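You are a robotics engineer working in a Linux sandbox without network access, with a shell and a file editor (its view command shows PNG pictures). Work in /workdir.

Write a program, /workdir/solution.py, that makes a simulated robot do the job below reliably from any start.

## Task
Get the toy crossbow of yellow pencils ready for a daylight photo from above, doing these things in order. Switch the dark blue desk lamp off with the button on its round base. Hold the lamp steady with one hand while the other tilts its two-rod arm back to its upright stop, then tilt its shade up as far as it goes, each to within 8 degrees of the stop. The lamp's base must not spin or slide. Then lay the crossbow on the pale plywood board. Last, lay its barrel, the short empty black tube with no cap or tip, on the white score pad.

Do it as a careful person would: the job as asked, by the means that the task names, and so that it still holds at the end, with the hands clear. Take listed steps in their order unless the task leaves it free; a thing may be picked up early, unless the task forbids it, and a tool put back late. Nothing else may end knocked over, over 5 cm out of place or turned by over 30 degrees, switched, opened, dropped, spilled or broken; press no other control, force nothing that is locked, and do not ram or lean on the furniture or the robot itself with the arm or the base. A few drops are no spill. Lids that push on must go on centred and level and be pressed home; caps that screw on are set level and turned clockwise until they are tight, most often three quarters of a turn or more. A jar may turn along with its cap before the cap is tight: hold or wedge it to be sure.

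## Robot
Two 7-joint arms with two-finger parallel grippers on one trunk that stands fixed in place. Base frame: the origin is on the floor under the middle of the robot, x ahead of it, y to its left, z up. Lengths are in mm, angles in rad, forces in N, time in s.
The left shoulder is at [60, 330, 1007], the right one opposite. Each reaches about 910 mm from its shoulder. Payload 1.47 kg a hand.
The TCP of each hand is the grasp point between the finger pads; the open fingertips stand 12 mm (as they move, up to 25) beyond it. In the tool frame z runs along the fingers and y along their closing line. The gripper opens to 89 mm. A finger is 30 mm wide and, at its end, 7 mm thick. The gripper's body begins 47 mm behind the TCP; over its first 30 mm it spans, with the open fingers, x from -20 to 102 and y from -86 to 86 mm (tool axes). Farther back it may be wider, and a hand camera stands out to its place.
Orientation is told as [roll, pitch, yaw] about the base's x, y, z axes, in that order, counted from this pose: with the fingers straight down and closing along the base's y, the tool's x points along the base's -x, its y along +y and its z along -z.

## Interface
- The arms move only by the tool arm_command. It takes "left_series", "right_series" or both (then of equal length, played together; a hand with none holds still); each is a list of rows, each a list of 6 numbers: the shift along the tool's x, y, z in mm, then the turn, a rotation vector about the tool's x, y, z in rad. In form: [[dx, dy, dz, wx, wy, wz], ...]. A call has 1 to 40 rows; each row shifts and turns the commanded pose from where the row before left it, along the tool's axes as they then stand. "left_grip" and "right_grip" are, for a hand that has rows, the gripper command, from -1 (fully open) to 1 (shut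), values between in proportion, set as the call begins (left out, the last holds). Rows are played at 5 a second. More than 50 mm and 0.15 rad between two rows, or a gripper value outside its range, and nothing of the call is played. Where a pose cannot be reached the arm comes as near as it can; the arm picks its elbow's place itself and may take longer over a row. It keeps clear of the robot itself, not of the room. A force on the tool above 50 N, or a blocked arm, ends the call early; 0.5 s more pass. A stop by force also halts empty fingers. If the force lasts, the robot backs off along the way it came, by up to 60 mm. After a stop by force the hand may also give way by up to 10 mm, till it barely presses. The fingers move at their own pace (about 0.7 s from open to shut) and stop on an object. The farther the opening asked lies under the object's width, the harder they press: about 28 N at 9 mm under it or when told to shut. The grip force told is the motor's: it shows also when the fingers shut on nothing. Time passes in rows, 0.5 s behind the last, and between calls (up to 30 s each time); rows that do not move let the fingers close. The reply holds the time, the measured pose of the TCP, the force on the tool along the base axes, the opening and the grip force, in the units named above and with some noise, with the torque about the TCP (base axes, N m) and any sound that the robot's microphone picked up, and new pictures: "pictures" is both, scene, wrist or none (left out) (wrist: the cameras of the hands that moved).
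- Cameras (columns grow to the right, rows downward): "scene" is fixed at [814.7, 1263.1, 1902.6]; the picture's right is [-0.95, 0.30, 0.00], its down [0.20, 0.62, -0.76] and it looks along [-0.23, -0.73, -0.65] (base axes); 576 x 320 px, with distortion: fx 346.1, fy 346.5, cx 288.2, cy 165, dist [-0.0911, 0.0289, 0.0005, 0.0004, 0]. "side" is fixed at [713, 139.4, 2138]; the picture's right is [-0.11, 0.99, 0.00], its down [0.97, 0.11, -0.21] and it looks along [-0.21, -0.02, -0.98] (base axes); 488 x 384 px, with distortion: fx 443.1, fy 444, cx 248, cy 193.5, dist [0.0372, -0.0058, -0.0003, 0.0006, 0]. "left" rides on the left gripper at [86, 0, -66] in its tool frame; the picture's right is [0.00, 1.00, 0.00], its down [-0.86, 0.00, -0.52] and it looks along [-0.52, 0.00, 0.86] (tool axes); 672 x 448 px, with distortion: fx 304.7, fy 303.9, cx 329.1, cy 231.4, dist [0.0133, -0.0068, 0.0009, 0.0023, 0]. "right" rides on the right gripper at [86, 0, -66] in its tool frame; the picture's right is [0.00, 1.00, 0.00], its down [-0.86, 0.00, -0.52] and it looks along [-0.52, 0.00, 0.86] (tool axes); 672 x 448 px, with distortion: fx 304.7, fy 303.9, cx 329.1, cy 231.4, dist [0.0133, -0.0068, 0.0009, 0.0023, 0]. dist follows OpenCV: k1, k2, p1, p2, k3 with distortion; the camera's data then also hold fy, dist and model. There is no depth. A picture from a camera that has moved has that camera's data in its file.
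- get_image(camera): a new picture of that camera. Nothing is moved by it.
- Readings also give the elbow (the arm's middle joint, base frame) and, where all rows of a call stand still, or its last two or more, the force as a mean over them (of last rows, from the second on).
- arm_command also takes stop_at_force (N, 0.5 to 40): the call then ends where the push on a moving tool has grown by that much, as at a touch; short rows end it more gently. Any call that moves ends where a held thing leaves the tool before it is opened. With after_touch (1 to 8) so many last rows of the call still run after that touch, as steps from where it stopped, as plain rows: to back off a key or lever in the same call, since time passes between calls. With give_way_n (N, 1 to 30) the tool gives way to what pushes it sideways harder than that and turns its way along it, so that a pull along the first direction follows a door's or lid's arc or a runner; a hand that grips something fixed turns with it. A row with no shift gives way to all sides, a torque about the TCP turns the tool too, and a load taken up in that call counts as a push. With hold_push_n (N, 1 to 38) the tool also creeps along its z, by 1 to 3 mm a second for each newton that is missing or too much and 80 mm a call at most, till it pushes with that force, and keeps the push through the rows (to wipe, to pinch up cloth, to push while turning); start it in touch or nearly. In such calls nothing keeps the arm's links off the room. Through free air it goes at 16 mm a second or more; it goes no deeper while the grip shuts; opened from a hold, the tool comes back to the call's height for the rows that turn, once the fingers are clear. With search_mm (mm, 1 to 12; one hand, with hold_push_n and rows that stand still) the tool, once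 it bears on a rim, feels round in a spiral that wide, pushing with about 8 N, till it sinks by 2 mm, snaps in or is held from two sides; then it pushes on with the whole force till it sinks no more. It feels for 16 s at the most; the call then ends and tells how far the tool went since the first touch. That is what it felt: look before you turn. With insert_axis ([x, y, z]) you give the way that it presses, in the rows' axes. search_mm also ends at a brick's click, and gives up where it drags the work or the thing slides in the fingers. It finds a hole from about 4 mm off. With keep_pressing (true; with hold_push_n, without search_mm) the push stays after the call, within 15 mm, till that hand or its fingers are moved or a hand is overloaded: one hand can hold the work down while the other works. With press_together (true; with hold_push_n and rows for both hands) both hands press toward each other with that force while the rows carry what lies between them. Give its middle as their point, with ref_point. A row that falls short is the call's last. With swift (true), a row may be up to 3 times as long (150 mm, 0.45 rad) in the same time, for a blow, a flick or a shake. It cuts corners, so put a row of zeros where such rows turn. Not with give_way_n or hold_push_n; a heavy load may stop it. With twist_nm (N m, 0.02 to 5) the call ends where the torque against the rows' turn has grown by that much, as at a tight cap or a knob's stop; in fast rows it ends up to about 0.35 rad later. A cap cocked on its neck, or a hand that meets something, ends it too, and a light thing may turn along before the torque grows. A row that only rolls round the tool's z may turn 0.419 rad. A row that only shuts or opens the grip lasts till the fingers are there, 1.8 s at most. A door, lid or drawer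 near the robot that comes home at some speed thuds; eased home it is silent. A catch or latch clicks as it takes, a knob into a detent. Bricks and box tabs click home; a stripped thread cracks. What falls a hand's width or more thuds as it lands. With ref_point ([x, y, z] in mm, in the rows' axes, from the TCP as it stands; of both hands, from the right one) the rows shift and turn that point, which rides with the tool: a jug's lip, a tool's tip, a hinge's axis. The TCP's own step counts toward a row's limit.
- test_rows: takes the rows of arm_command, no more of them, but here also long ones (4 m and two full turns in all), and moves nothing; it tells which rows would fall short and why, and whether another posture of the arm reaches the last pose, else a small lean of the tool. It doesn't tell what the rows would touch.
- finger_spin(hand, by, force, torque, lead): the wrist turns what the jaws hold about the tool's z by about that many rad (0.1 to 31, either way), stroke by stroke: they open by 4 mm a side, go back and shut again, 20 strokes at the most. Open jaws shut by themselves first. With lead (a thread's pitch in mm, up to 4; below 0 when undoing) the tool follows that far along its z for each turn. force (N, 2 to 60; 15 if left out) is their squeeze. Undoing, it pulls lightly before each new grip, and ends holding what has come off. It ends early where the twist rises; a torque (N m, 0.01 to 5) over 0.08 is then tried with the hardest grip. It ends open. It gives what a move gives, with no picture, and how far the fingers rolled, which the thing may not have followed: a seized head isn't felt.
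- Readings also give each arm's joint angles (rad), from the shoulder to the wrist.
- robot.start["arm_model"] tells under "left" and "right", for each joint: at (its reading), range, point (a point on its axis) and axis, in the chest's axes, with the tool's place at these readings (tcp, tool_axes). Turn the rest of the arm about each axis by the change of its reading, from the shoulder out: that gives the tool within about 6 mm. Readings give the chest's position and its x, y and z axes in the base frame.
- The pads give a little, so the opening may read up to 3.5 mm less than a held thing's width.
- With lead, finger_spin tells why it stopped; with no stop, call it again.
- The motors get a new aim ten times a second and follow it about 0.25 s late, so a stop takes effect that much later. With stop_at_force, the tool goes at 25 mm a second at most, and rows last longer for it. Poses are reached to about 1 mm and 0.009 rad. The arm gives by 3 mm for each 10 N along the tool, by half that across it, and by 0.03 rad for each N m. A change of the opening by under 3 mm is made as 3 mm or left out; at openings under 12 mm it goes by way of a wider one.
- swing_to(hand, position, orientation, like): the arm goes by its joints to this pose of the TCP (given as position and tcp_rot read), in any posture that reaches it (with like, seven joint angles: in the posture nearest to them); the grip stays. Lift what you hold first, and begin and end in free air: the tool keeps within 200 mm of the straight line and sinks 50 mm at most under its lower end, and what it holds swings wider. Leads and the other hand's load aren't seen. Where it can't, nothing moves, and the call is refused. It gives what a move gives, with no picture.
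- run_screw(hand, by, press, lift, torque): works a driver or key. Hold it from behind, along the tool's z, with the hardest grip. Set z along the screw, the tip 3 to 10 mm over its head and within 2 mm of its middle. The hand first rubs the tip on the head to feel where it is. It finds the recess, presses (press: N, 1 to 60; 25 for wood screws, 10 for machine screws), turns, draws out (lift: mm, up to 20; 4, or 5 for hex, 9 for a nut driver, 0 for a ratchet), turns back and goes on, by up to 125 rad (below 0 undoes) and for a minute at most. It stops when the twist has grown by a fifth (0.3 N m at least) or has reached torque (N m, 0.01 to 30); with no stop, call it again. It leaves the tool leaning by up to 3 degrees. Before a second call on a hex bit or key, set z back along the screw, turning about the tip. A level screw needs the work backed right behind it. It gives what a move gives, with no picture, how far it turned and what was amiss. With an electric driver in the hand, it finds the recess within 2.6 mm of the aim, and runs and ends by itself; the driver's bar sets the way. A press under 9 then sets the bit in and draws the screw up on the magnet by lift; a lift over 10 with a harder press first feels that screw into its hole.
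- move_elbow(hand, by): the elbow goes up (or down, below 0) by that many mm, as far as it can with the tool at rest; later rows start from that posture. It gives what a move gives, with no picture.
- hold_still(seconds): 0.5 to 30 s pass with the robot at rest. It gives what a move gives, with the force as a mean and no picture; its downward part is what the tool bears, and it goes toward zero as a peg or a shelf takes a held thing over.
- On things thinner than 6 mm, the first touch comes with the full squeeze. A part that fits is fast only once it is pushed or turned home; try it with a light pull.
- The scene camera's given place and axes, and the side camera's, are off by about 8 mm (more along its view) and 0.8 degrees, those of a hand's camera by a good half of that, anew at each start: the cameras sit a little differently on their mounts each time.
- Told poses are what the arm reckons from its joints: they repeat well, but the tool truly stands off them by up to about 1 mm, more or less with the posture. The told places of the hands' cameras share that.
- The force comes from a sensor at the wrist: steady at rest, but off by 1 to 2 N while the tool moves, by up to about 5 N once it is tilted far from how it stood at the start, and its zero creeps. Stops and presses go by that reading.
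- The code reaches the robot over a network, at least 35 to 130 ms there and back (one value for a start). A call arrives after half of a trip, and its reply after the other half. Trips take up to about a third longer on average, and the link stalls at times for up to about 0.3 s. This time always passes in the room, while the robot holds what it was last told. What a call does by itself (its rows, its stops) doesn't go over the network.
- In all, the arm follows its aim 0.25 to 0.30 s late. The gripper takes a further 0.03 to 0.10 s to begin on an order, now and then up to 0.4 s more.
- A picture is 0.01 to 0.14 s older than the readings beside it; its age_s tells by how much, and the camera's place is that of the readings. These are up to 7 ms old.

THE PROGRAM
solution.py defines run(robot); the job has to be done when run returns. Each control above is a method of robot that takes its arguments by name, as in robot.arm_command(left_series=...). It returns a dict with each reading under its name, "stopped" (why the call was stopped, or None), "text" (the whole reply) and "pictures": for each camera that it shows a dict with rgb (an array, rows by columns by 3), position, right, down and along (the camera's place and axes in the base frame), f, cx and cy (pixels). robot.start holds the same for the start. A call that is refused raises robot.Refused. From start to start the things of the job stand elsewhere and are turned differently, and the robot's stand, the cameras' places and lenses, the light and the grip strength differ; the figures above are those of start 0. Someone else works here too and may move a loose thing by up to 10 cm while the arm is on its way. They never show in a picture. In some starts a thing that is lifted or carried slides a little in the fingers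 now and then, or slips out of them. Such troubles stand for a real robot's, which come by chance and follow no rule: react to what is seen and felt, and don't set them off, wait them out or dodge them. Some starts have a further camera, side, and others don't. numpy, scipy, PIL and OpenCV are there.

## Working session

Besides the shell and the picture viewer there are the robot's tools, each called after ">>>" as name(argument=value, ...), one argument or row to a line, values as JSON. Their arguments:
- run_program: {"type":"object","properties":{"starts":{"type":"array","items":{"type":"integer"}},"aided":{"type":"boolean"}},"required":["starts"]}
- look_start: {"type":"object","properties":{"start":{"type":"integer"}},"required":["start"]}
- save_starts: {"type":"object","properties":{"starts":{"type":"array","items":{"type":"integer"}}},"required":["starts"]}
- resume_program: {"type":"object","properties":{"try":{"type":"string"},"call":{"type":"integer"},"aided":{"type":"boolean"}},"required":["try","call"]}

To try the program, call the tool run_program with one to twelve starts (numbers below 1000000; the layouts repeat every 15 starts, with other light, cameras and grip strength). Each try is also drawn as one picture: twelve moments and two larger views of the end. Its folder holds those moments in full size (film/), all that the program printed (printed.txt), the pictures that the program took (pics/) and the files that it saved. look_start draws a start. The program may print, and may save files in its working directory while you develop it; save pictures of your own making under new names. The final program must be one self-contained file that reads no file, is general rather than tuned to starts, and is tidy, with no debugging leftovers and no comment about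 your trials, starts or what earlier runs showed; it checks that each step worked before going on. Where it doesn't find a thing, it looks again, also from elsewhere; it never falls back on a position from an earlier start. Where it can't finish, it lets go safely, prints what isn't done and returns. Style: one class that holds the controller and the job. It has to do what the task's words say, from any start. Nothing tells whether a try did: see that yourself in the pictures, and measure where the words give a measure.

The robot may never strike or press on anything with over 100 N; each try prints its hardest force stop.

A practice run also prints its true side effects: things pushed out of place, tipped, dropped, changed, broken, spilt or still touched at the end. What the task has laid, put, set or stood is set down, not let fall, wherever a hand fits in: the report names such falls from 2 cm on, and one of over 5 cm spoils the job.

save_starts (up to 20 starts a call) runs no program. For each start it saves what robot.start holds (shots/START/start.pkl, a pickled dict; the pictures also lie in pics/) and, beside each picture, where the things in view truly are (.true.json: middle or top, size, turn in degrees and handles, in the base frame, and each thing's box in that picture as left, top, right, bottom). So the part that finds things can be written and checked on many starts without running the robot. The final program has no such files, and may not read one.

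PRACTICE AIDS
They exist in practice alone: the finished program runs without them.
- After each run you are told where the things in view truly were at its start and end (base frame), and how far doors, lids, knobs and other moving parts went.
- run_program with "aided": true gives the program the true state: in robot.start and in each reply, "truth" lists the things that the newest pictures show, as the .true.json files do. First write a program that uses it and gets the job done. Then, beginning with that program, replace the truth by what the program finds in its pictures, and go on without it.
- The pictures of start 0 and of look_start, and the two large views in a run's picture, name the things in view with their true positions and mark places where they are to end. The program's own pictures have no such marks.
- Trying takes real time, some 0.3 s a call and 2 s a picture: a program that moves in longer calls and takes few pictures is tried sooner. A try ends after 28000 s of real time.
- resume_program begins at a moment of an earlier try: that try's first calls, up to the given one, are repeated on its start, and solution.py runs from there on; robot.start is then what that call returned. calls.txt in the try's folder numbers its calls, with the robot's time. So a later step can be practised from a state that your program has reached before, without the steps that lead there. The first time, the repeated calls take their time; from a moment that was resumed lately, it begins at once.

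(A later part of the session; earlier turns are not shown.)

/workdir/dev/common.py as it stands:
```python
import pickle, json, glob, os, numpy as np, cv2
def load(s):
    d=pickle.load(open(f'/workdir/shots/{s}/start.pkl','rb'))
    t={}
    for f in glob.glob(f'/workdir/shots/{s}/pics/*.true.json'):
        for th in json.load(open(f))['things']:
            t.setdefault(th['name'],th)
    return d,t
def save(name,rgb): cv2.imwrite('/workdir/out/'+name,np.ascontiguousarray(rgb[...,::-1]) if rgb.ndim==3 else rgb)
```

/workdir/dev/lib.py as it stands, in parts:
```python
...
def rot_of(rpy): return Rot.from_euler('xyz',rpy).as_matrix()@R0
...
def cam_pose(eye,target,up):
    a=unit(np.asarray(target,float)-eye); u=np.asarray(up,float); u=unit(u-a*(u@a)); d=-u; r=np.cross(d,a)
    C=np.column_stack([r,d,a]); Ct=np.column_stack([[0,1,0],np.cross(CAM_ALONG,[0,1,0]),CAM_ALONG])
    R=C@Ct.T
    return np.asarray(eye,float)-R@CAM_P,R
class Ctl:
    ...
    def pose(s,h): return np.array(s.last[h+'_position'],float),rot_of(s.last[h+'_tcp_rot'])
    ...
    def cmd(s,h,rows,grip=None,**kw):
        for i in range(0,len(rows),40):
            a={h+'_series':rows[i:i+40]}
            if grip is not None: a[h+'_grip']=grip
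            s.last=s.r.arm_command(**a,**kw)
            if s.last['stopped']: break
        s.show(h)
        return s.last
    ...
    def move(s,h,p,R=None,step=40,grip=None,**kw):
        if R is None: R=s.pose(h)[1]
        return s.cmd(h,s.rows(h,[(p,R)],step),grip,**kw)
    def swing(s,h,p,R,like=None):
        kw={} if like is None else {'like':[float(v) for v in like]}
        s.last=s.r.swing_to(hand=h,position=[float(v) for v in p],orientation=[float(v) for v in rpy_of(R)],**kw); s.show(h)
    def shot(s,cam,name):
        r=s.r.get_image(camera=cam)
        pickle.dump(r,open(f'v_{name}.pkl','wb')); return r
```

View /workdir/out/a.png

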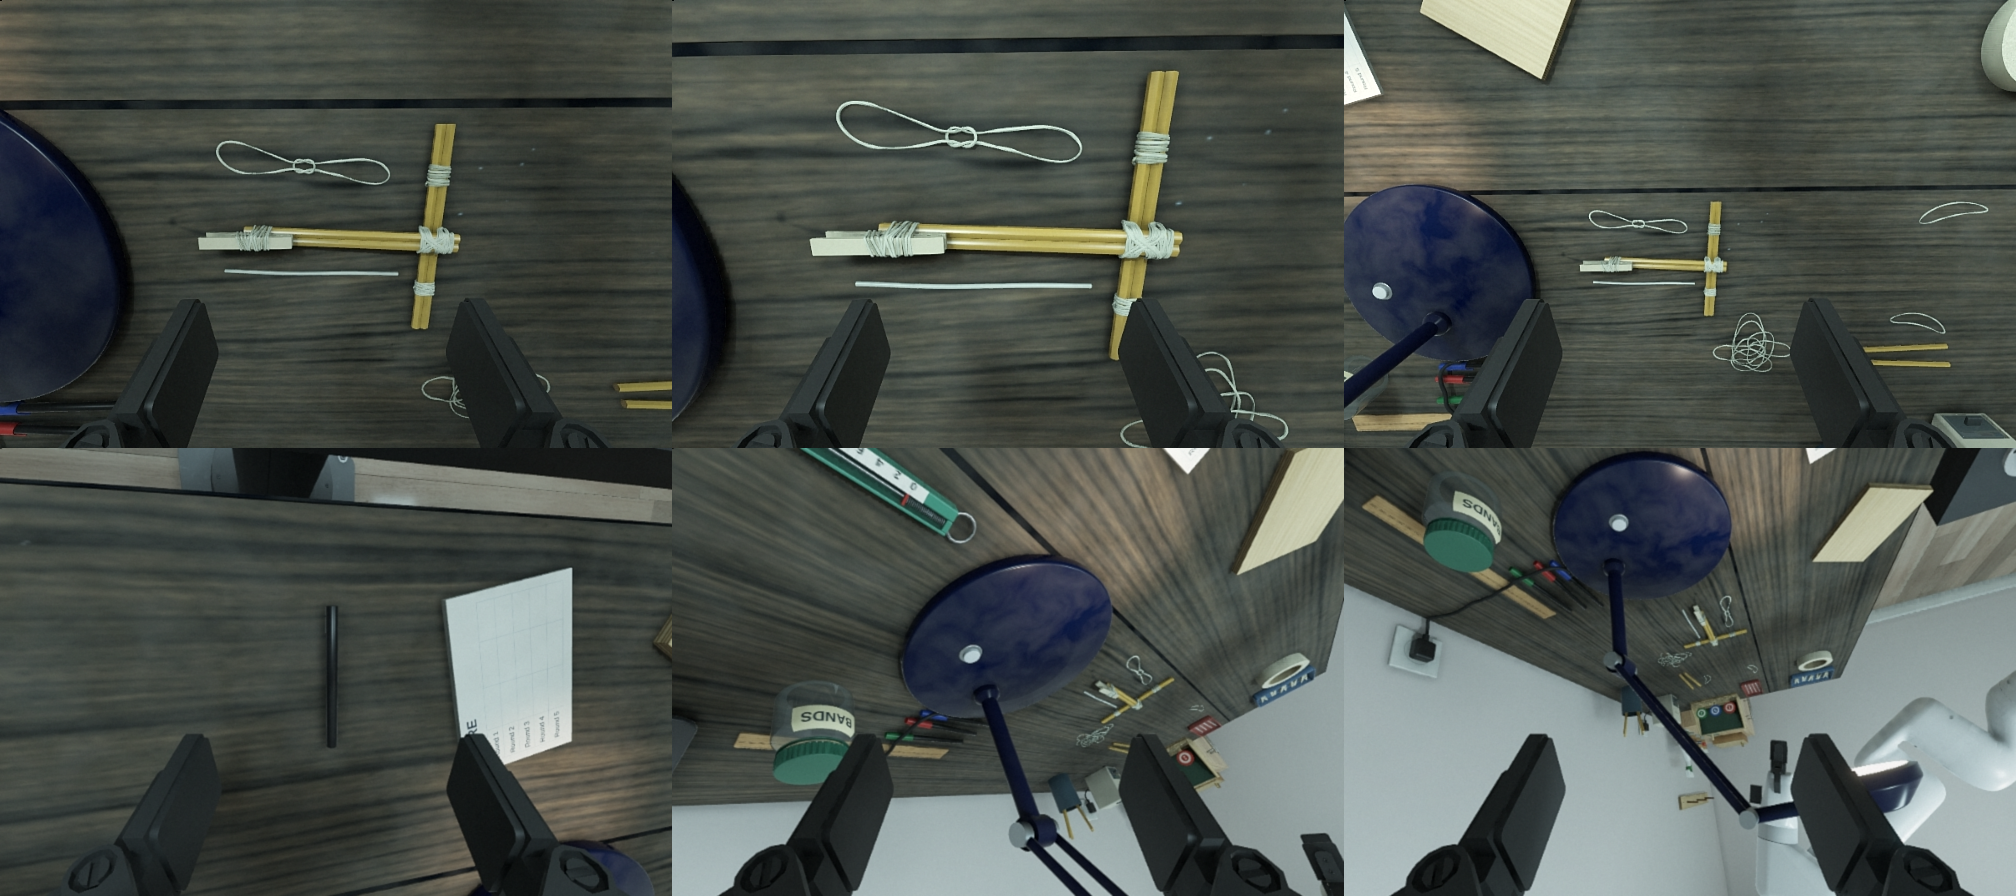

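View /workdir/runs/002_start0/film.png

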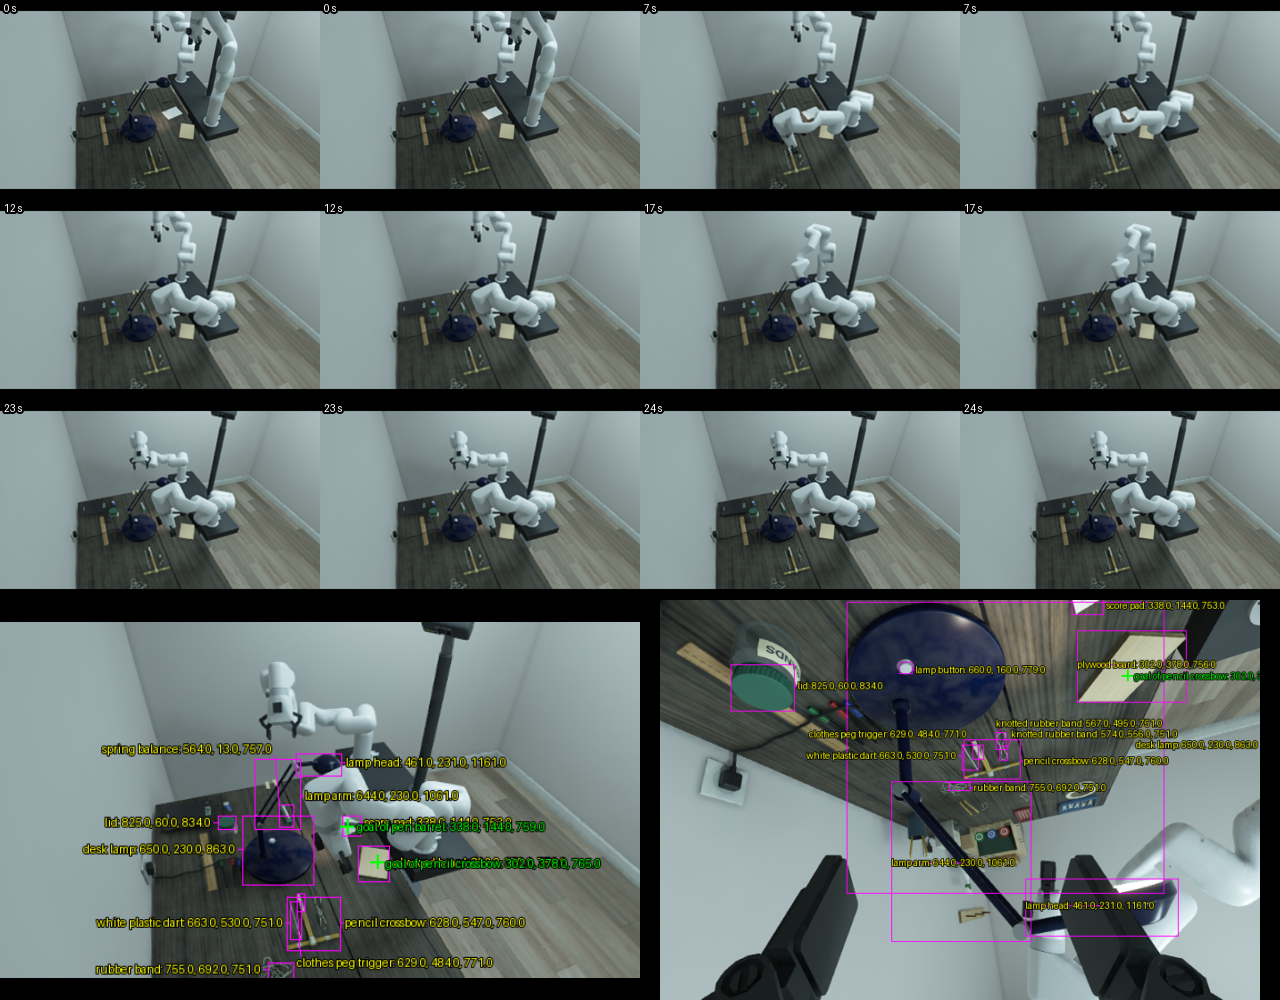

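```bash
cd /workdir; cat > dev/kin.py <<'EOF'
class Kin:
    def __init__(s,start):
        s.m={}
        o=np.array(start['chest position']); A=np.array(start['chest axes']).T
        for h in('left','right'):
            m=start['arm_model'][h]
            ax=np.array(m['axis'])@A.T; ax/=np.linalg.norm(ax,axis=1,keepdims=True)
            s.m[h]=dict(at=np.array(m['at']),rng=np.array(m['range']),pt=np.array(m['point'])@A.T+o,ax=ax,tcp=A@np.array(m['tcp'])+o,R=Rot.from_matrix(A@np.array(m['tool_axes']).T).as_matrix())
    def fk(s,h,q):
        m=s.m[h]; q=np.atleast_2d(q); n=len(q)
        R=np.tile(np.eye(3),(n,1,1)); t=np.zeros((n,3)); P=[];A=[]
        for j in range(7):
            P.append(R@m['pt'][j]+t); A.append(R@m['ax'][j])
            Rj=Rot.from_rotvec((q[:,j]-m['at'][j])[:,None]*m['ax'][j]).as_matrix()
            R=R@Rj; t=P[-1]-R@m['pt'][j]
        return R@m['tcp']+t,R@m['R'],np.stack(P,1),np.stack(A,1)
    def ik(s,h,p,R,q,iters=60,margin=0.05):
        q=np.array(np.atleast_2d(q),float); rng=s.m[h]['rng']
        for i in range(iters):
            tp,tR,P,A=s.fk(h,q)
            e=np.concatenate([(p-tp)/300,Rot.from_matrix(R@tR.transpose(0,2,1)).as_rotvec()],1)
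            if np.abs(e).max()<1e-4: break
            J=np.concatenate([np.cross(A,tp[:,None]-P)/300,A],2).transpose(0,2,1)
            dq=(J.transpose(0,2,1)@np.linalg.solve(J@J.transpose(0,2,1)+1e-3*np.eye(6),e[...,None]))[...,0]
            dq*=np.minimum(1,0.4/(np.abs(dq).max(1,keepdims=True)+1e-9))
            q=np.clip(q+dq,rng[:,0]+margin,rng[:,1]-margin)
        return q,np.abs(e).max(1)<2e-3
    def best(s,h,p,R,n=200,seed=0):
        g=np.random.default_rng(seed)
        q0=np.array([0,0.3,0,1.5,0,1.2,0])+g.uniform(-1,1,(n,7))*[1.5,.8,.8,.8,2.5,1,3]
        q,ok=s.ik(h,p,R,q0); q=q[ok]
        if not len(q): return None
        cost=np.abs(q[:,2])+0.2*np.abs(q[:,4])+0.5*(q[:,5]<0)+0.3*np.maximum(np.abs(q[:,6])-2.5,0)
        return q[np.argmin(cost)]
EOF
python3 -c "
import sys; sys.path.insert(0,'dev')
from common import *
exec(open('dev/lib.py').read()); exec(open('dev/kin.py').read())
np.set_printoptions(precision=3,suppress=True,linewidth=150)
d,t=load(0); k=Kin(d)
for h in('left','right'):
    p,R,P,A=k.fk(h,np.zeros(7)); print(h,p,R[0],P[0],A[0],sep='\n')
print(k.fk('left',[2.325, -1.398, -1.581, 0.89, -1.408, 1.951, -3.061])[0],[644.7, 548.3, 843.8])
print(k.fk('right',[-0.344, 1.681, 2.499, 1.627, -1.553, 1.829, -3.063])[0],[554.5, -27.6, 1141.1])
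import time; t0=time.time()
print(k.best('left',np.array([628,547,760.]),rot_of([0,0,np.pi/2])),time.time()-t0)
print(k.best('left',np.array([628,547,760.]),rot_of([0,0,np.pi])))
print(k.best('left',np.array([628,547,760.]),rot_of([0,0,-np.pi/2])))
"

```

```text
left
[[ -41.224  329.973 1889.235]]
[[-1.  0. -0.]
 [-0. -1.  0.]
 [-0.  0.  1.]]
[[  59.7    329.9   1006.9  ]
 [  59.7    329.9   1006.9  ]
 [  59.687  329.943 1299.925]
 [ 112.196  329.905 1299.853]
 [  34.651  329.944 1642.43 ]
 [  34.651  329.944 1642.43 ]
 [ -41.278  329.921 1739.435]]
[[ 0.  0. -1.]
 [ 0.  1.  0.]
 [ 0.  0. -1.]
 [-0.  1.  0.]
 [ 0.  0. -1.]
 [-0.  1. -0.]
 [ 0. -0. -1.]]
right
[[ -41.365 -330.03  1889.112]]
[[-1. -0. -0.]
 [ 0. -1.  0.]
 [-0.  0.  1.]]
[[  59.7   -330.1   1006.9  ]
 [  59.7   -330.1   1006.9  ]
 [  59.725 -330.118 1299.932]
 [ 112.2   -330.109 1299.851]
 [  34.619 -330.089 1642.337]
 [  34.619 -330.089 1642.337]
 [ -41.359 -330.049 1739.312]]
[[ 0.  0.  1.]
 [-0.  1.  0.]
 [-0.  0.  1.]
 [ 0.  1. -0.]
 [ 0.  0.  1.]
 [ 0.  1. -0.]
 [-0.  0.  1.]]
[[644.887 547.838 843.809]] [644.7, 548.3, 843.8]
[[ 553.605  -27.341 1140.571]] [554.5, -27.6, 1141.1]
[-0.375  0.725  0.013  1.622 -0.012  0.795 -1.928] 0.07988190650939941
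[-0.36   0.725 -0.005  1.621  0.005  0.795 -0.368]
[-0.368  0.725  0.003  1.621 -0.003  0.795  1.208]
```

```bash
cd /workdir; python3 -c "
import sys; sys.path.insert(0,'dev')
from common import *
a=cv2.imread('runs/002_start0/film/04_12s.png'); print(a.shape)
d,t=load(2); im=d['pictures']['scene']['rgb']; d,t=load(13); im2=d['pictures']['scene']['rgb']
d,t=load(11); im3=d['pictures']['scene']['rgb']
A=cv2.resize(im[80:300,260:460],None,fx=3,fy=3,interpolation=cv2.INTER_CUBIC)
B=cv2.resize(im2[100:320,0:400],None,fx=3,fy=3,interpolation=cv2.INTER_CUBIC)
save('a.png',(255*(np.hstack([A,B])/255.)**0.7).astype(np.uint8))
"
```

```text
(400, 640, 3)
```

View /workdir/out/a.png

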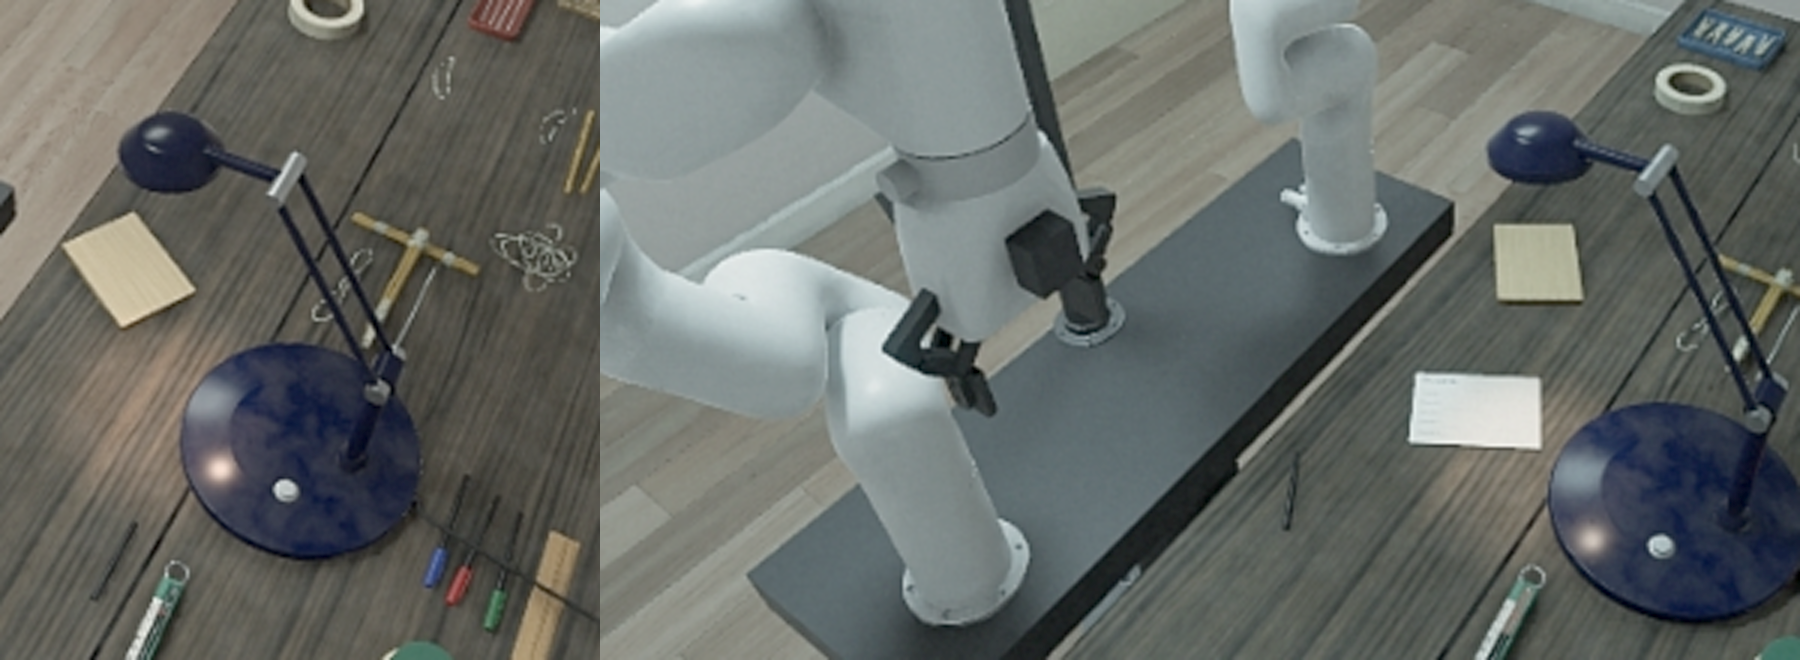

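```bash
cd /workdir; cat > dev/ex2.py <<'EOF'
def run(robot):
    np.set_printoptions(precision=3,suppress=True,linewidth=150)
    c=Ctl(robot); k=Kin(robot.start)
    def sw(h,p,R):
        p=np.array(p,float); q=k.best(h,p,R); print('want',q)
        try: c.swing(h,p,R,q); print('   ',c.last['text'].split('\n')[0])
        except robot.Refused as e: print('refused',e)
    def view(h,e,t,u,n):
        p,R=cam_pose(np.array(e,float),t,u); sw(h,p,R); c.shot(h,n)
    c.move('left',[250,450,1350])
    sw('left',[300,600,1200],rot_of([0,0,np.pi]))
    # elbow behaviour in rows
    c.move('left',[400,600,1000]); c.move('left',[600,550,900]); c.move('left',[300,600,900]);c.move('left',[400,650,1000],rot_of([0,0,np.pi/2]))
    c.move('left',[450,650,1150],rot_of([0,0,np.pi]))
    view('left',[600,620,1100],[620,230,1050],[0,0,1],'side_l')
    view('left',[540,500,1200],[540,230,1150],[0,0,1],'side_l2')
    c.move('left',c.pose('left')[0]+[-100,100,0])
    c.move('right',[350,-330,1100])
    view('right',[560,-150,1050],[620,230,1000],[0,0,1],'side_r')
    view('right',[560,-60,900],[650,230,790],[0,0,1],'base_r')
    view('right',[350,0,1050],[560,230,1130],[0,0,1],'under')
    c.move('right',c.pose('right')[0]+[-50,-150,0])
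    sw('left',[400,600,1000],rot_of([0,0,np.pi]))
    view('left',[480,547,880],[628,547,750],[0,0,1],'cb_front')
    sw('left',[400,600,1000],rot_of([0,0,np.pi]))
    sw('left',[250,150,1000],rot_of([0,0,np.pi]))
    view('right',[300,-200,1100],[250,150,1100],[0,0,1],'grip1')
    c.move('left',[250,150,1000],rot_of([0,0,np.pi/2]))
    c.shot('right','grip2')
    c.cmd('left',[[0]*6],1)
    c.shot('right','grip3')
EOF
cat dev/lib.py dev/kin.py dev/ex2.py > solution.py
```

```text
(no output)
```

>>> run_program(
  starts=[0],
  aided=true,
)

```text
start 0: the program ran to its end; ended at 46 s after 31 calls; force stops 1, the hardest at 79 N; side effects: none; picture: runs/003_start0/film.png
truly, at the start (base frame, mm): lamp button middle [660.0, 160.0, 779.0], slid to -0.0 (shut 0.0, open 3.0); desk lamp middle [650.0, 230.0, 863.0], turned -90.0 degrees; lamp arm middle [644.0, 230.0, 1061.0], turned to 15.3 degrees (shut -25.0, open 35.0); lamp head middle [461.0, 231.0, 1161.0], turned to 0.0 degrees (shut -50.0, open 25.0); pencil crossbow middle [628.0, 547.0, 760.0], turned -90.0 degrees; plywood board middle [302.0, 378.0, 756.0], turned -119.0 degrees; pen barrel middle [331.0, -5.0, 754.0], turned 180.0 degrees; score pad middle [338.0, 144.0, 753.0], turned -167.0 degrees
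truly, at the end (base frame, mm): lamp button middle [655.0, 153.0, 779.0], slid to -0.0 (shut 0.0, open 3.0); desk lamp middle [635.0, 220.0, 863.0], turned -81.0 degrees; lamp arm middle [628.0, 219.0, 1061.0], turned to 15.3 degrees (shut -25.0, open 35.0); lamp head middle [447.0, 192.0, 1160.0], turned to 0.1 degrees (shut -50.0, open 25.0); pencil crossbow middle [628.0, 547.0, 760.0], turned -90.0 degrees; plywood board middle [302.0, 378.0, 756.0], turned -119.0 degrees; pen barrel middle [331.0, -5.0, 754.0], turned 180.0 degrees; score pad middle [338.0, 144.0, 753.0], turned -167.0 degrees; spring balance hook middle [576.0, -44.0, 757.0], slid to 0.0 (shut 0.0, open 62.0); spring balance middle [569.0, 12.0, 757.0], turned -87.0 degrees; strip of masking tape middle [553.0, -253.0, 749.0], its own corners [[558.0, -222.0, 750.0], [540.0, -224.0, 750.0], [548.0, -284.0, 747.0], [566.0, -282.0, 748.0]], 100% lying open
truly, parts that move: lamp button slides from 0 (shut) to 3 (open) mm: -0 at the start, -0 to -0 on the way, -0 at the end; lamp arm turns from -25 (shut) to 35 (open) degrees: 15.3 at the start, 15.3 to 15.3 on the way, 15.3 at the end; lamp head turns from -50 (shut) to 25 (open) degrees: 0 at the start, 0 to 0.1 on the way, 0.1 at the end; clothes peg trigger turns from 0 (shut) to 19 (open) degrees: -0 at the start, -0 to -0 on the way, -0 at the end; spring balance hook slides from 0 (shut) to 62 (open) mm: 0 at the start, 0 to 0 on the way, 0 at the end
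ht t 27.4 [588.4, 19.2, 839.4] [3.044, 1.363, 1.178] F [0.6, 0.2, 1.3] T [-0.18, 0.05, 0.07] w 88.8 0.1 q [0.23, 0.871, 0.021, 1.923, 2.136, 1.583, -2.873] stop None
    clock: 27.4
want [0.576 0.518 0.244 2.471 3.    2.192 3.004]
right t 29.0 [588.8, 18.3, 843.0] [-2.707, 1.328, 1.71] F [0.6, 0.2, 1.3] T [-0.17, 0.04, 0.07] w 88.8 0.0 q [0.211, 0.867, 0.042, 1.932, 2.142, 1.581, -2.763] stop stopped (right hand): the arm was blocked (hand on something outside); the commanded pose is now the measured one
    clock: 29.0
right t 30.0 [584.8, 12.2, 842.9] [-2.707, 1.328, 1.709] F [0.5, 0.2, 1.3] T [-0.17, 0.06, 0.06] w 88.8 0.1 q [0.202, 0.857, 0.038, 1.955, 2.133, 1.592, -2.77] stop stopped in row 2 (right hand): the arm was blocked; the commanded pose is now the measured one
want [-0.678 -0.137  0.007  2.095  0.001  1.184 -0.671]
left t 31.7 [399.6, 599.4, 999.6] [-0.002, 0.0, 3.139] F [0.0, -0.1, -0.2] T [-0.01, 0.0, 0.0] w 88.8 0.2 q [-0.555, -0.141, -0.11, 2.1, -0.017, 1.182, -0.658] stop None
    clock: 31.7
want [-0.783  1.062  0.011  2.255 -0.761 -1.514 -0.13 ]
left t 34.0 [553.7, 578.7, 776.9] [-0.273, 0.274, 2.663] F [0.0, -0.2, 2.9] T [-0.1, 0.07, 0.0] w 89.2 0.7 q [-0.845, 0.464, 0.312, 2.234, -0.422, 0.099, -0.616] stop stopped (left hand): the force on the tool passed its limit at 79 N (the readings are from after the stop); the commanded pose is now the measured one
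    clock: 34.0
want [-0.678 -0.137  0.007  2.095  0.001  1.184 -0.671]
left t 36.2 [400.0, 600.2, 1000.2] [-0.003, 0.002, 3.14] F [0.2, -0.1, -0.1] T [0.0, 0.03, 0.0] w 88.8 0.1 q [-0.654, -0.14, -0.016, 2.098, -0.005, 1.18, -0.67] stop None
    clock: 36.2
want [ 0.756 -0.766  0.001  2.581  0.001  1.326  0.757]
left t 39.4 [250.0, 150.0, 1000.3] [0.003, 0.002, 3.14] F [-0.1, -0.2, -0.3] T [0.02, 0.0, 0.0] w 88.8 0.0 q [0.723, -0.771, 0.028, 2.583, 0.021, 1.325, 0.735] stop None
    clock: 39.4
want [-0.08   0.029 -0.002  2.814  1.537  2.154 -2.79 ]
right t 41.2 [285.3, -100.7, 1061.0] [-3.133, 1.03, 1.714] F [0.3, 0.3, 1.1] T [-0.13, -0.03, 0.05] w 88.8 0.0 q [-0.035, 0.017, -0.052, 2.824, 1.541, 2.15, -2.784] stop None
    clock: 41.2
left t 44.6 [250.5, 150.1, 1000.3] [-0.002, -0.002, 1.571] F [0.1, -0.1, -0.3] T [0.01, 0.01, 0.0] w 88.8 0.0 q [1.138, -0.803, -0.286, 2.574, -0.211, 1.354, -0.588] stop None
left t 46.1 [250.5, 150.0, 1000.1] [0.002, -0.002, 1.573] F [0.0, -0.2, -0.3] T [0.02, 0.0, 0.01] w 0.0 22.7 q [1.136, -0.799, -0.286, 2.573, -0.209, 1.356, -0.59] stop None
```

```bash
cd /workdir; cut -c1-260 runs/003_start0/printed.txt | head -32; python3 -c "
import sys; sys.path.insert(0,'dev')
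from common import *
ims=[]
for n in ['side_l','side_l2','side_r','base_r','under','cb_front','grip1','grip2','grip3']:
    r=pickle.load(open(f'runs/003_start0/v_{n}.pkl','rb'))
    ims.append(list(r['pictures'].values())[0]['rgb'][::-1,::-1] if 0 else list(r['pictures'].values())[0]['rgb'])
save('a.png',np.vstack([np.hstack(ims[:3]),np.hstack(ims[3:6]),np.hstack(ims[6:])]))
"
```

```text
left t 2.0 [250.0, 449.1, 1349.7] [-0.002, 0.0, -0.002] F [-0.4, -1.0, 0.0] T [0.11, -0.08, -0.01] w 88.8 0.0 q [1.082, -0.571, -0.555, 1.052, -0.51, 2.525, -2.971] stop None
want [-0.825 -0.294 -0.014  1.664 -0.004  1.772 -0.839]
left t 5.2 [300.1, 600.4, 1199.5] [0.0, -0.002, -3.14] F [-0.1, -0.3, -0.2] T [0.05, -0.02, 0.0] w 88.8 0.0 q [-0.792, -0.293, -0.038, 1.665, -0.012, 1.772, -0.829] stop None
    clock: 5.2
left t 7.0 [400.3, 599.5, 1001.2] [-0.002, -0.001, 3.142] F [0.3, 0.1, 0.2] T [-0.02, 0.04, 0.0] w 88.8 0.1 q [-0.703, -0.138, 0.033, 2.093, 0.002, 1.187, -0.67] stop None
left t 9.6 [599.5, 551.0, 901.2] [-0.002, -0.002, -3.142] F [-0.2, -0.2, 0.0] T [0.03, -0.03, 0.0] w 88.8 0.1 q [-0.503, 0.44, 0.136, 1.653, -0.07, 1.054, -0.344] stop None
left t 12.6 [301.5, 598.2, 898.0] [-0.002, -0.002, 3.141] F [0.0, -0.5, -0.1] T [0.07, 0.0, 0.0] w 88.8 0.1 q [-0.817, -0.274, -0.019, 2.534, -0.01, 0.88, -0.829] stop None
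left t 16.7 [399.2, 651.0, 1001.0] [-0.003, -0.002, 1.573] F [-0.2, -0.2, -0.4] T [0.02, -0.03, 0.0] w 88.8 0.1 q [-0.63, -0.031, -0.126, 1.981, -0.003, 1.19, -2.323] stop None
left t 20.1 [449.5, 649.8, 1149.3] [0.004, 0.0, -3.142] F [0.1, 0.0, -0.2] T [0.01, 0.01, -0.01] w 88.8 0.1 q [-0.571, 0.145, -0.134, 1.34, 0.021, 1.66, -0.702] stop None
want [-0.751  1.183  0.011  0.898  1.658  2.354 -1.888]
refused it found no way there; nothing moved
want [-0.653  0.563 -0.011  1.627  1.514  2.313 -2.089]
refused it found no way there; nothing moved
left t 21.9 [350.3, 749.7, 1149.7] [0.003, 0.002, 3.138] F [0.0, 0.0, 0.3] T [-0.01, -0.01, -0.01] w 88.8 0.1 q [-0.747, 0.176, -0.26, 1.304, 0.049, 1.67, -1.002] stop None
right t 23.4 [350.1, -329.9, 1099.3] [-0.002, 0.001, 0.0] F [0.1, 0.0, 0.0] T [0.01, 0.01, -0.01] w 88.8 0.1 q [1.011, -0.85, -0.593, 2.187, -0.438, 1.7, -2.609] stop None
want [ 0.057  0.59   0.014  2.046  1.963  1.822 -2.634]
refused it found no way there; nothing moved
want [ 0.227  0.885  0.024  1.931  2.139  1.58  -2.874]
right t 27.4 [588.4, 19.2, 839.4] [3.044, 1.363, 1.178] F [0.6, 0.2, 1.3] T [-0.18, 0.05, 0.07] w 88.8 0.1 q [0.23, 0.871, 0.021, 1.923, 2.136, 1.583, -2.873] stop None
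    clock: 27.4
want [0.576 0.518 0.244 2.471 3.    2.192 3.004]
right t 29.0 [588.8, 18.3, 843.0] [-2.707, 1.328, 1.71] F [0.6, 0.2, 1.3] T [-0.17, 0.04, 0.07] w 88.8 0.0 q [0.211, 0.867, 0.042, 1.932, 2.142, 1.581, -2.763] stop stopped (right hand): the arm was blocked (hand on something outside); the commanded pose is no
    clock: 29.0
right t 30.0 [584.8, 12.2, 842.9] [-2.707, 1.328, 1.709] F [0.5, 0.2, 1.3] T [-0.17, 0.06, 0.06] w 88.8 0.1 q [0.202, 0.857, 0.038, 1.955, 2.133, 1.592, -2.77] stop stopped in row 2 (right hand): the arm was blocked; the commanded pose is now the measured one
want [-0.678 -0.137  0.007  2.095  0.001  1.184 -0.671]
left t 31.7 [399.6, 599.4, 999.6] [-0.002, 0.0, 3.139] F [0.0, -0.1, -0.2] T [-0.01, 0.0, 0.0] w 88.8 0.2 q [-0.555, -0.141, -0.11, 2.1, -0.017, 1.182, -0.658] stop None
    clock: 31.7
want [-0.783  1.062  0.011  2.255 -0.761 -1.514 -0.13 ]
left t 34.0 [553.7, 578.7, 776.9] [-0.273, 0.274, 2.663] F [0.0, -0.2, 2.9] T [-0.1, 0.07, 0.0] w 89.2 0.7 q [-0.845, 0.464, 0.312, 2.234, -0.422, 0.099, -0.616] stop stopped (left hand): the force on the tool passed its limit at 79 N (the readings are from af
    clock: 34.0
want [-0.678 -0.137  0.007  2.095  0.001  1.184 -0.671]
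left t 36.2 [400.0, 600.2, 1000.2] [-0.003, 0.002, 3.14] F [0.2, -0.1, -0.1] T [0.0, 0.03, 0.0] w 88.8 0.1 q [-0.654, -0.14, -0.016, 2.098, -0.005, 1.18, -0.67] stop None
```

View /workdir/out/a.png

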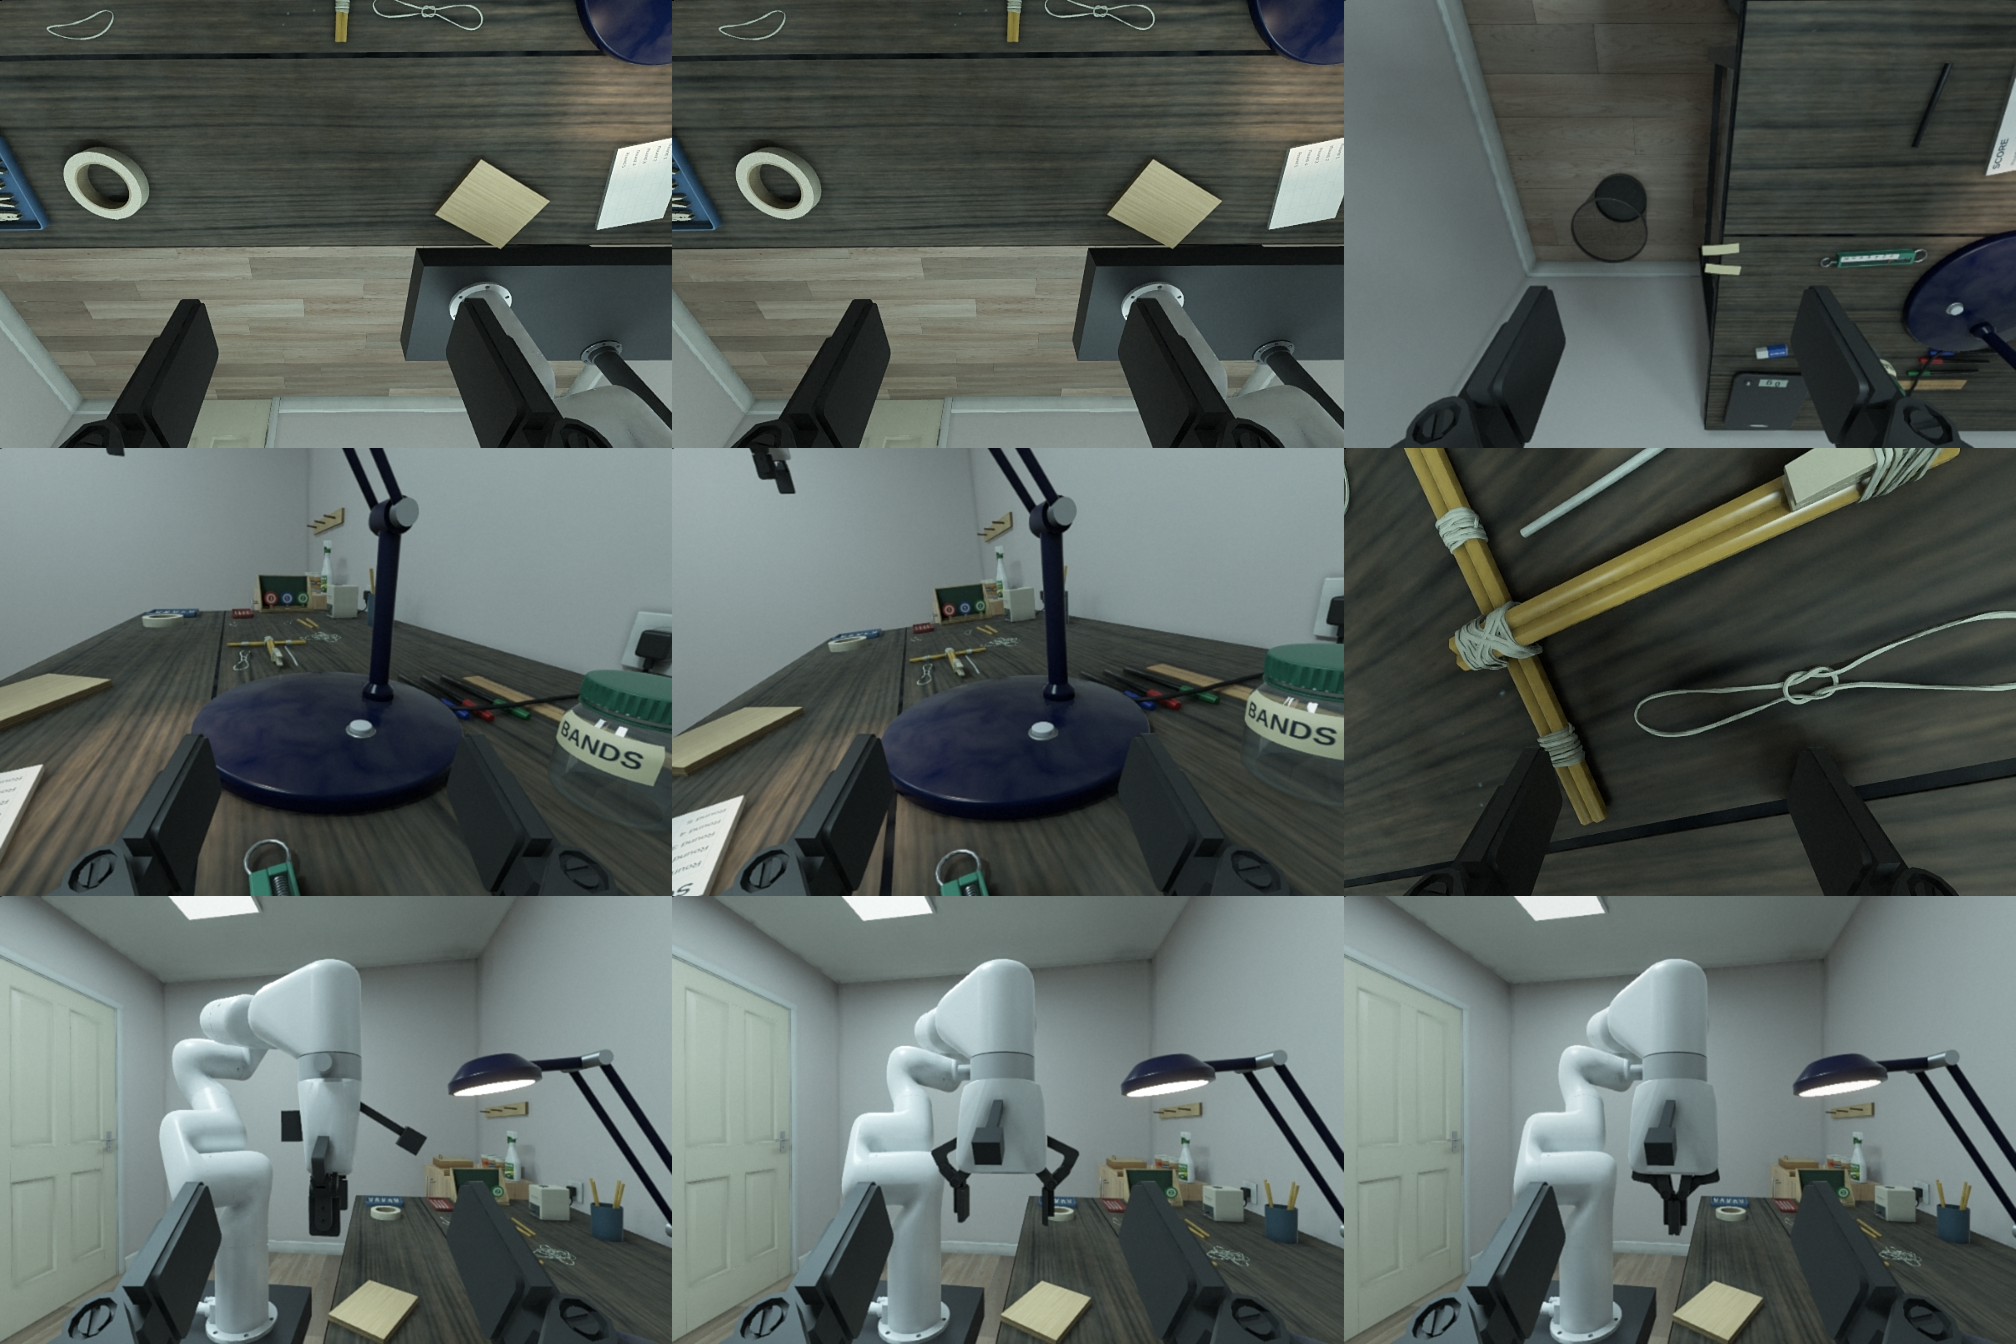

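```bash
cd /workdir; cat > dev/cal0.py <<'EOF'
import sys; sys.path.insert(0,'dev')
from common import *
from scipy.spatial.transform import Rotation as Rot
from scipy.optimize import least_squares
np.set_printoptions(precision=3,suppress=True,linewidth=150)
def view(p): 
    return dict(rgb=p['rgb'],pos=np.array(p['position']),A=Rot.from_matrix(np.column_stack([p['right'],p['down'],p['along']])).as_matrix(),K=np.array([[p['f'],0,p['cx']],[0,p['fy'],p['cy']],[0,0,1]]),dist=np.array(p['dist']))
def cam(v,m): return v['pos']+v['A']@m[:3], v['A']@Rot.from_rotvec(m[3:6]).as_matrix()
def project(v,P,m=np.zeros(6)):
    o,A=cam(v,m); c=(P-o)@A; z=np.maximum(c[...,2],1e-3); x=c[...,0]/z; y=c[...,1]/z; r2=np.minimum(x*x+y*y,2.5)
    k1,k2,p1,p2,k3=v['dist']; g=1+r2*(k1+r2*(k2+r2*k3))
    xc=np.clip(x,-2,2); yc=np.clip(y,-2,2)
    u=x*g+2*p1*xc*yc+p2*(r2+2*xc*xc); w=y*g+p1*(r2+2*yc*yc)+2*p2*xc*yc
    return np.stack([u*v['K'][0,0]+v['K'][0,2],w*v['K'][1,1]+v['K'][1,2]],-1)
def rays(v,uv): 
    n=cv2.undistortPoints(np.asarray(uv,float).reshape(-1,1,2),v['K'],v['dist']).reshape(-1,2); return np.column_stack([n,np.ones(len(n))])
def hit(v,r,z,m):
    o,A=cam(v,m); d=r@A.T; return o+d*((z-o[2])/d[:,2])[:,None]
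def getv(run,n):
    r=pickle.load(open(f'runs/{run}/v_{n}.pkl','rb')); v=view(list(r['pictures'].values())[0]); v['truth']={t['name']:t for t in r.get('truth',[])}; return v
def calib(vs):
    sift=cv2.SIFT_create(3000,contrastThreshold=0.01)
    F=[]
    for v in vs:
        g=cv2.cvtColor(v['rgb'],cv2.COLOR_RGB2GRAY); mask=np.full(g.shape,255,np.uint8); mask[275:,40:235]=0; mask[275:,430:640]=0
        k,d=sift.detectAndCompute(g,mask); r=rays(v,[a.pt for a in k]); F.append((r,d,hit(v,r,750,np.zeros(6))))
    M=[]
    for i in range(len(vs)):
        for j in range(i):
            near=(np.linalg.norm(F[i][2][:,None]-F[j][2][None],axis=2)<30).astype(np.uint8)
            ms=cv2.BFMatcher().knnMatch(F[i][1],F[j][1],2,mask=near)
            g=np.array([(a[0].queryIdx,a[0].trainIdx) for a in ms if len(a)==2 and a[0].distance<0.7*a[1].distance and a[0].distance<250]).reshape(-1,2)
            print(i,j,len(g),end='; ')
            if len(g): M.append((i,j,F[i][0][g[:,0]],F[j][0][g[:,1]]))
    def res(x):
        return np.concatenate([(hit(vs[i],a,x[6],x)-hit(vs[j],b,x[6],x))[:,:2].ravel() for i,j,a,b in M]+[x[:3]/5,x[3:6]/0.01,[(x[6]-750)/5]])
    x=np.r_[np.zeros(6),750]
    for s in(5,2,0.7): x=least_squares(res,x,loss='cauchy',f_scale=s,x_scale=[1,1,1,.003,.003,.003,1]).x
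    r=res(x); print('\n',x,np.median(np.abs(r)),np.median(np.abs(res(np.r_[np.zeros(6),750]))))
    return x
if __name__=='__main__':
    d,t=load(0)
    L=[view(d['pictures']['left'])]+[getv('002_start0',n) for n in('cross_top','cross_near','lamp_side_hi')]+[getv('003_start0','side_l')]
    R=[view(d['pictures']['right'])]+[getv('002_start0',n) for n in('barrel','base','lamp_right')]+[getv('003_start0','side_r')]
    np.save('out/mL.npy',calib(L)); np.save('out/mR.npy',calib(R))
EOF
time python3 dev/cal0.py
```

```text
1 0 43; 2 0 15; 2 1 278; 3 0 208; 3 1 233; 3 2 79; 4 0 249; 4 1 98; 4 2 51; 4 3 339; 
 [ -0.735  -3.525   0.305  -0.011   0.001   0.004 747.667] 0.6084641570162148 2.791338794618582
1 0 110; 2 0 50; 2 1 19; 3 0 38; 3 1 20; 3 2 363; 4 0 400; 4 1 106; 4 2 25; 4 3 12; 
 [  0.26    0.357  -2.422   0.002  -0.001   0.002 746.77 ] 0.9850169419280519 2.1245341698775064
real	0m4.822s
user	0m4.609s
sys	0m1.070s
```

```bash
cd /workdir; cat > dev/geo0.py <<'EOF'
import sys; sys.path.insert(0,'dev')
from cal0 import *
mL=np.load('out/mL.npy'); mR=np.load('out/mR.npy')
def ring(c,ax,r,n=80):
    ax=np.array(ax,float); ax/=np.linalg.norm(ax); a=np.cross(ax,[.3,.5,.81]); a/=np.linalg.norm(a); b=np.cross(ax,a); t=np.linspace(0,2*np.pi,n)[:,None]
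    return np.array(c)+r*(np.cos(t)*a+np.sin(t)*b)
def overlay(v,m,box,S=3):
    T=v['truth']; 
    c=np.array(T['desk lamp']['centre']); c[2]=750; yaw=np.radians(T['desk lamp']['yaw']-90)
    U=np.array([np.cos(yaw),np.sin(yaw),0]); Z=np.array([0,0,1.]); V=np.cross(Z,U)
    W=lambda u,w,z:c+u*U+w*V+z*Z
    o,_=cam(v,m)
    L=[]
    def cyl(a,b,r):
        ax=(b-a)/np.linalg.norm(b-a); s=np.cross(ax,a-o); s/=np.linalg.norm(s); t=np.linspace(0,1,10)[:,None]
        L.extend([a+(b-a)*t+r*s,a+(b-a)*t-r*s,ring(a,ax,r),ring(b,ax,r)])
    L+=[ring(W(0,0,0),Z,130),ring(W(0,0,14),Z,130),ring(W(0,0,26),Z,88),ring(W(-10,70,33),Z,8),ring(W(-10,70,28),Z,11)]
    cyl(W(-60,0,26),W(-60,0,210),10)
    cyl(W(-60,-30,210),W(-60,30,210),13)
    for s in(-22,22): cyl(W(-60,s,210),W(82,s,425),5)
    cyl(W(82,-30,425),W(82,30,425),9)
    a=np.radians(15); N=np.cos(a)*U-np.sin(a)*Z; H=np.sin(a)*U+np.cos(a)*Z
    p=W(82,0,425); cyl(p,p+N*57,7)
    L+=[ring(W(189,0,411)-H*15,H,50),ring(W(189,0,411)+H*15,H,25)]
    im=cv2.resize((255*(v['rgb']/255.)**0.65).astype(np.uint8),None,fx=S,fy=S,interpolation=cv2.INTER_CUBIC)
    for l in L: cv2.polylines(im,[np.round(((project(v,l,m)+.5)*S-.5)*16).astype(np.int32)],False,(255,255,0),1,cv2.LINE_AA,4)
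    x0,y0,x1,y1=box; return im[y0*S:y1*S,x0*S:x1*S]
d,t=load(0); v0=view(d['pictures']['left']); v0['truth']=t
a=overlay(getv('003_start0','base_r'),mR,(180,0,480,380))
b=overlay(getv('002_start0','lamp_right'),mR,(200,0,600,380))
save('a.png',np.hstack([a,b]))
a=overlay(getv('003_start0','grip1'),mR,(420,130,670,330),4)
b=overlay(v0,mL,(260,190,440,390),4)
save('b.png',np.hstack([a,b]))
EOF
python3 dev/geo0.py
```

```text
(no output)
```

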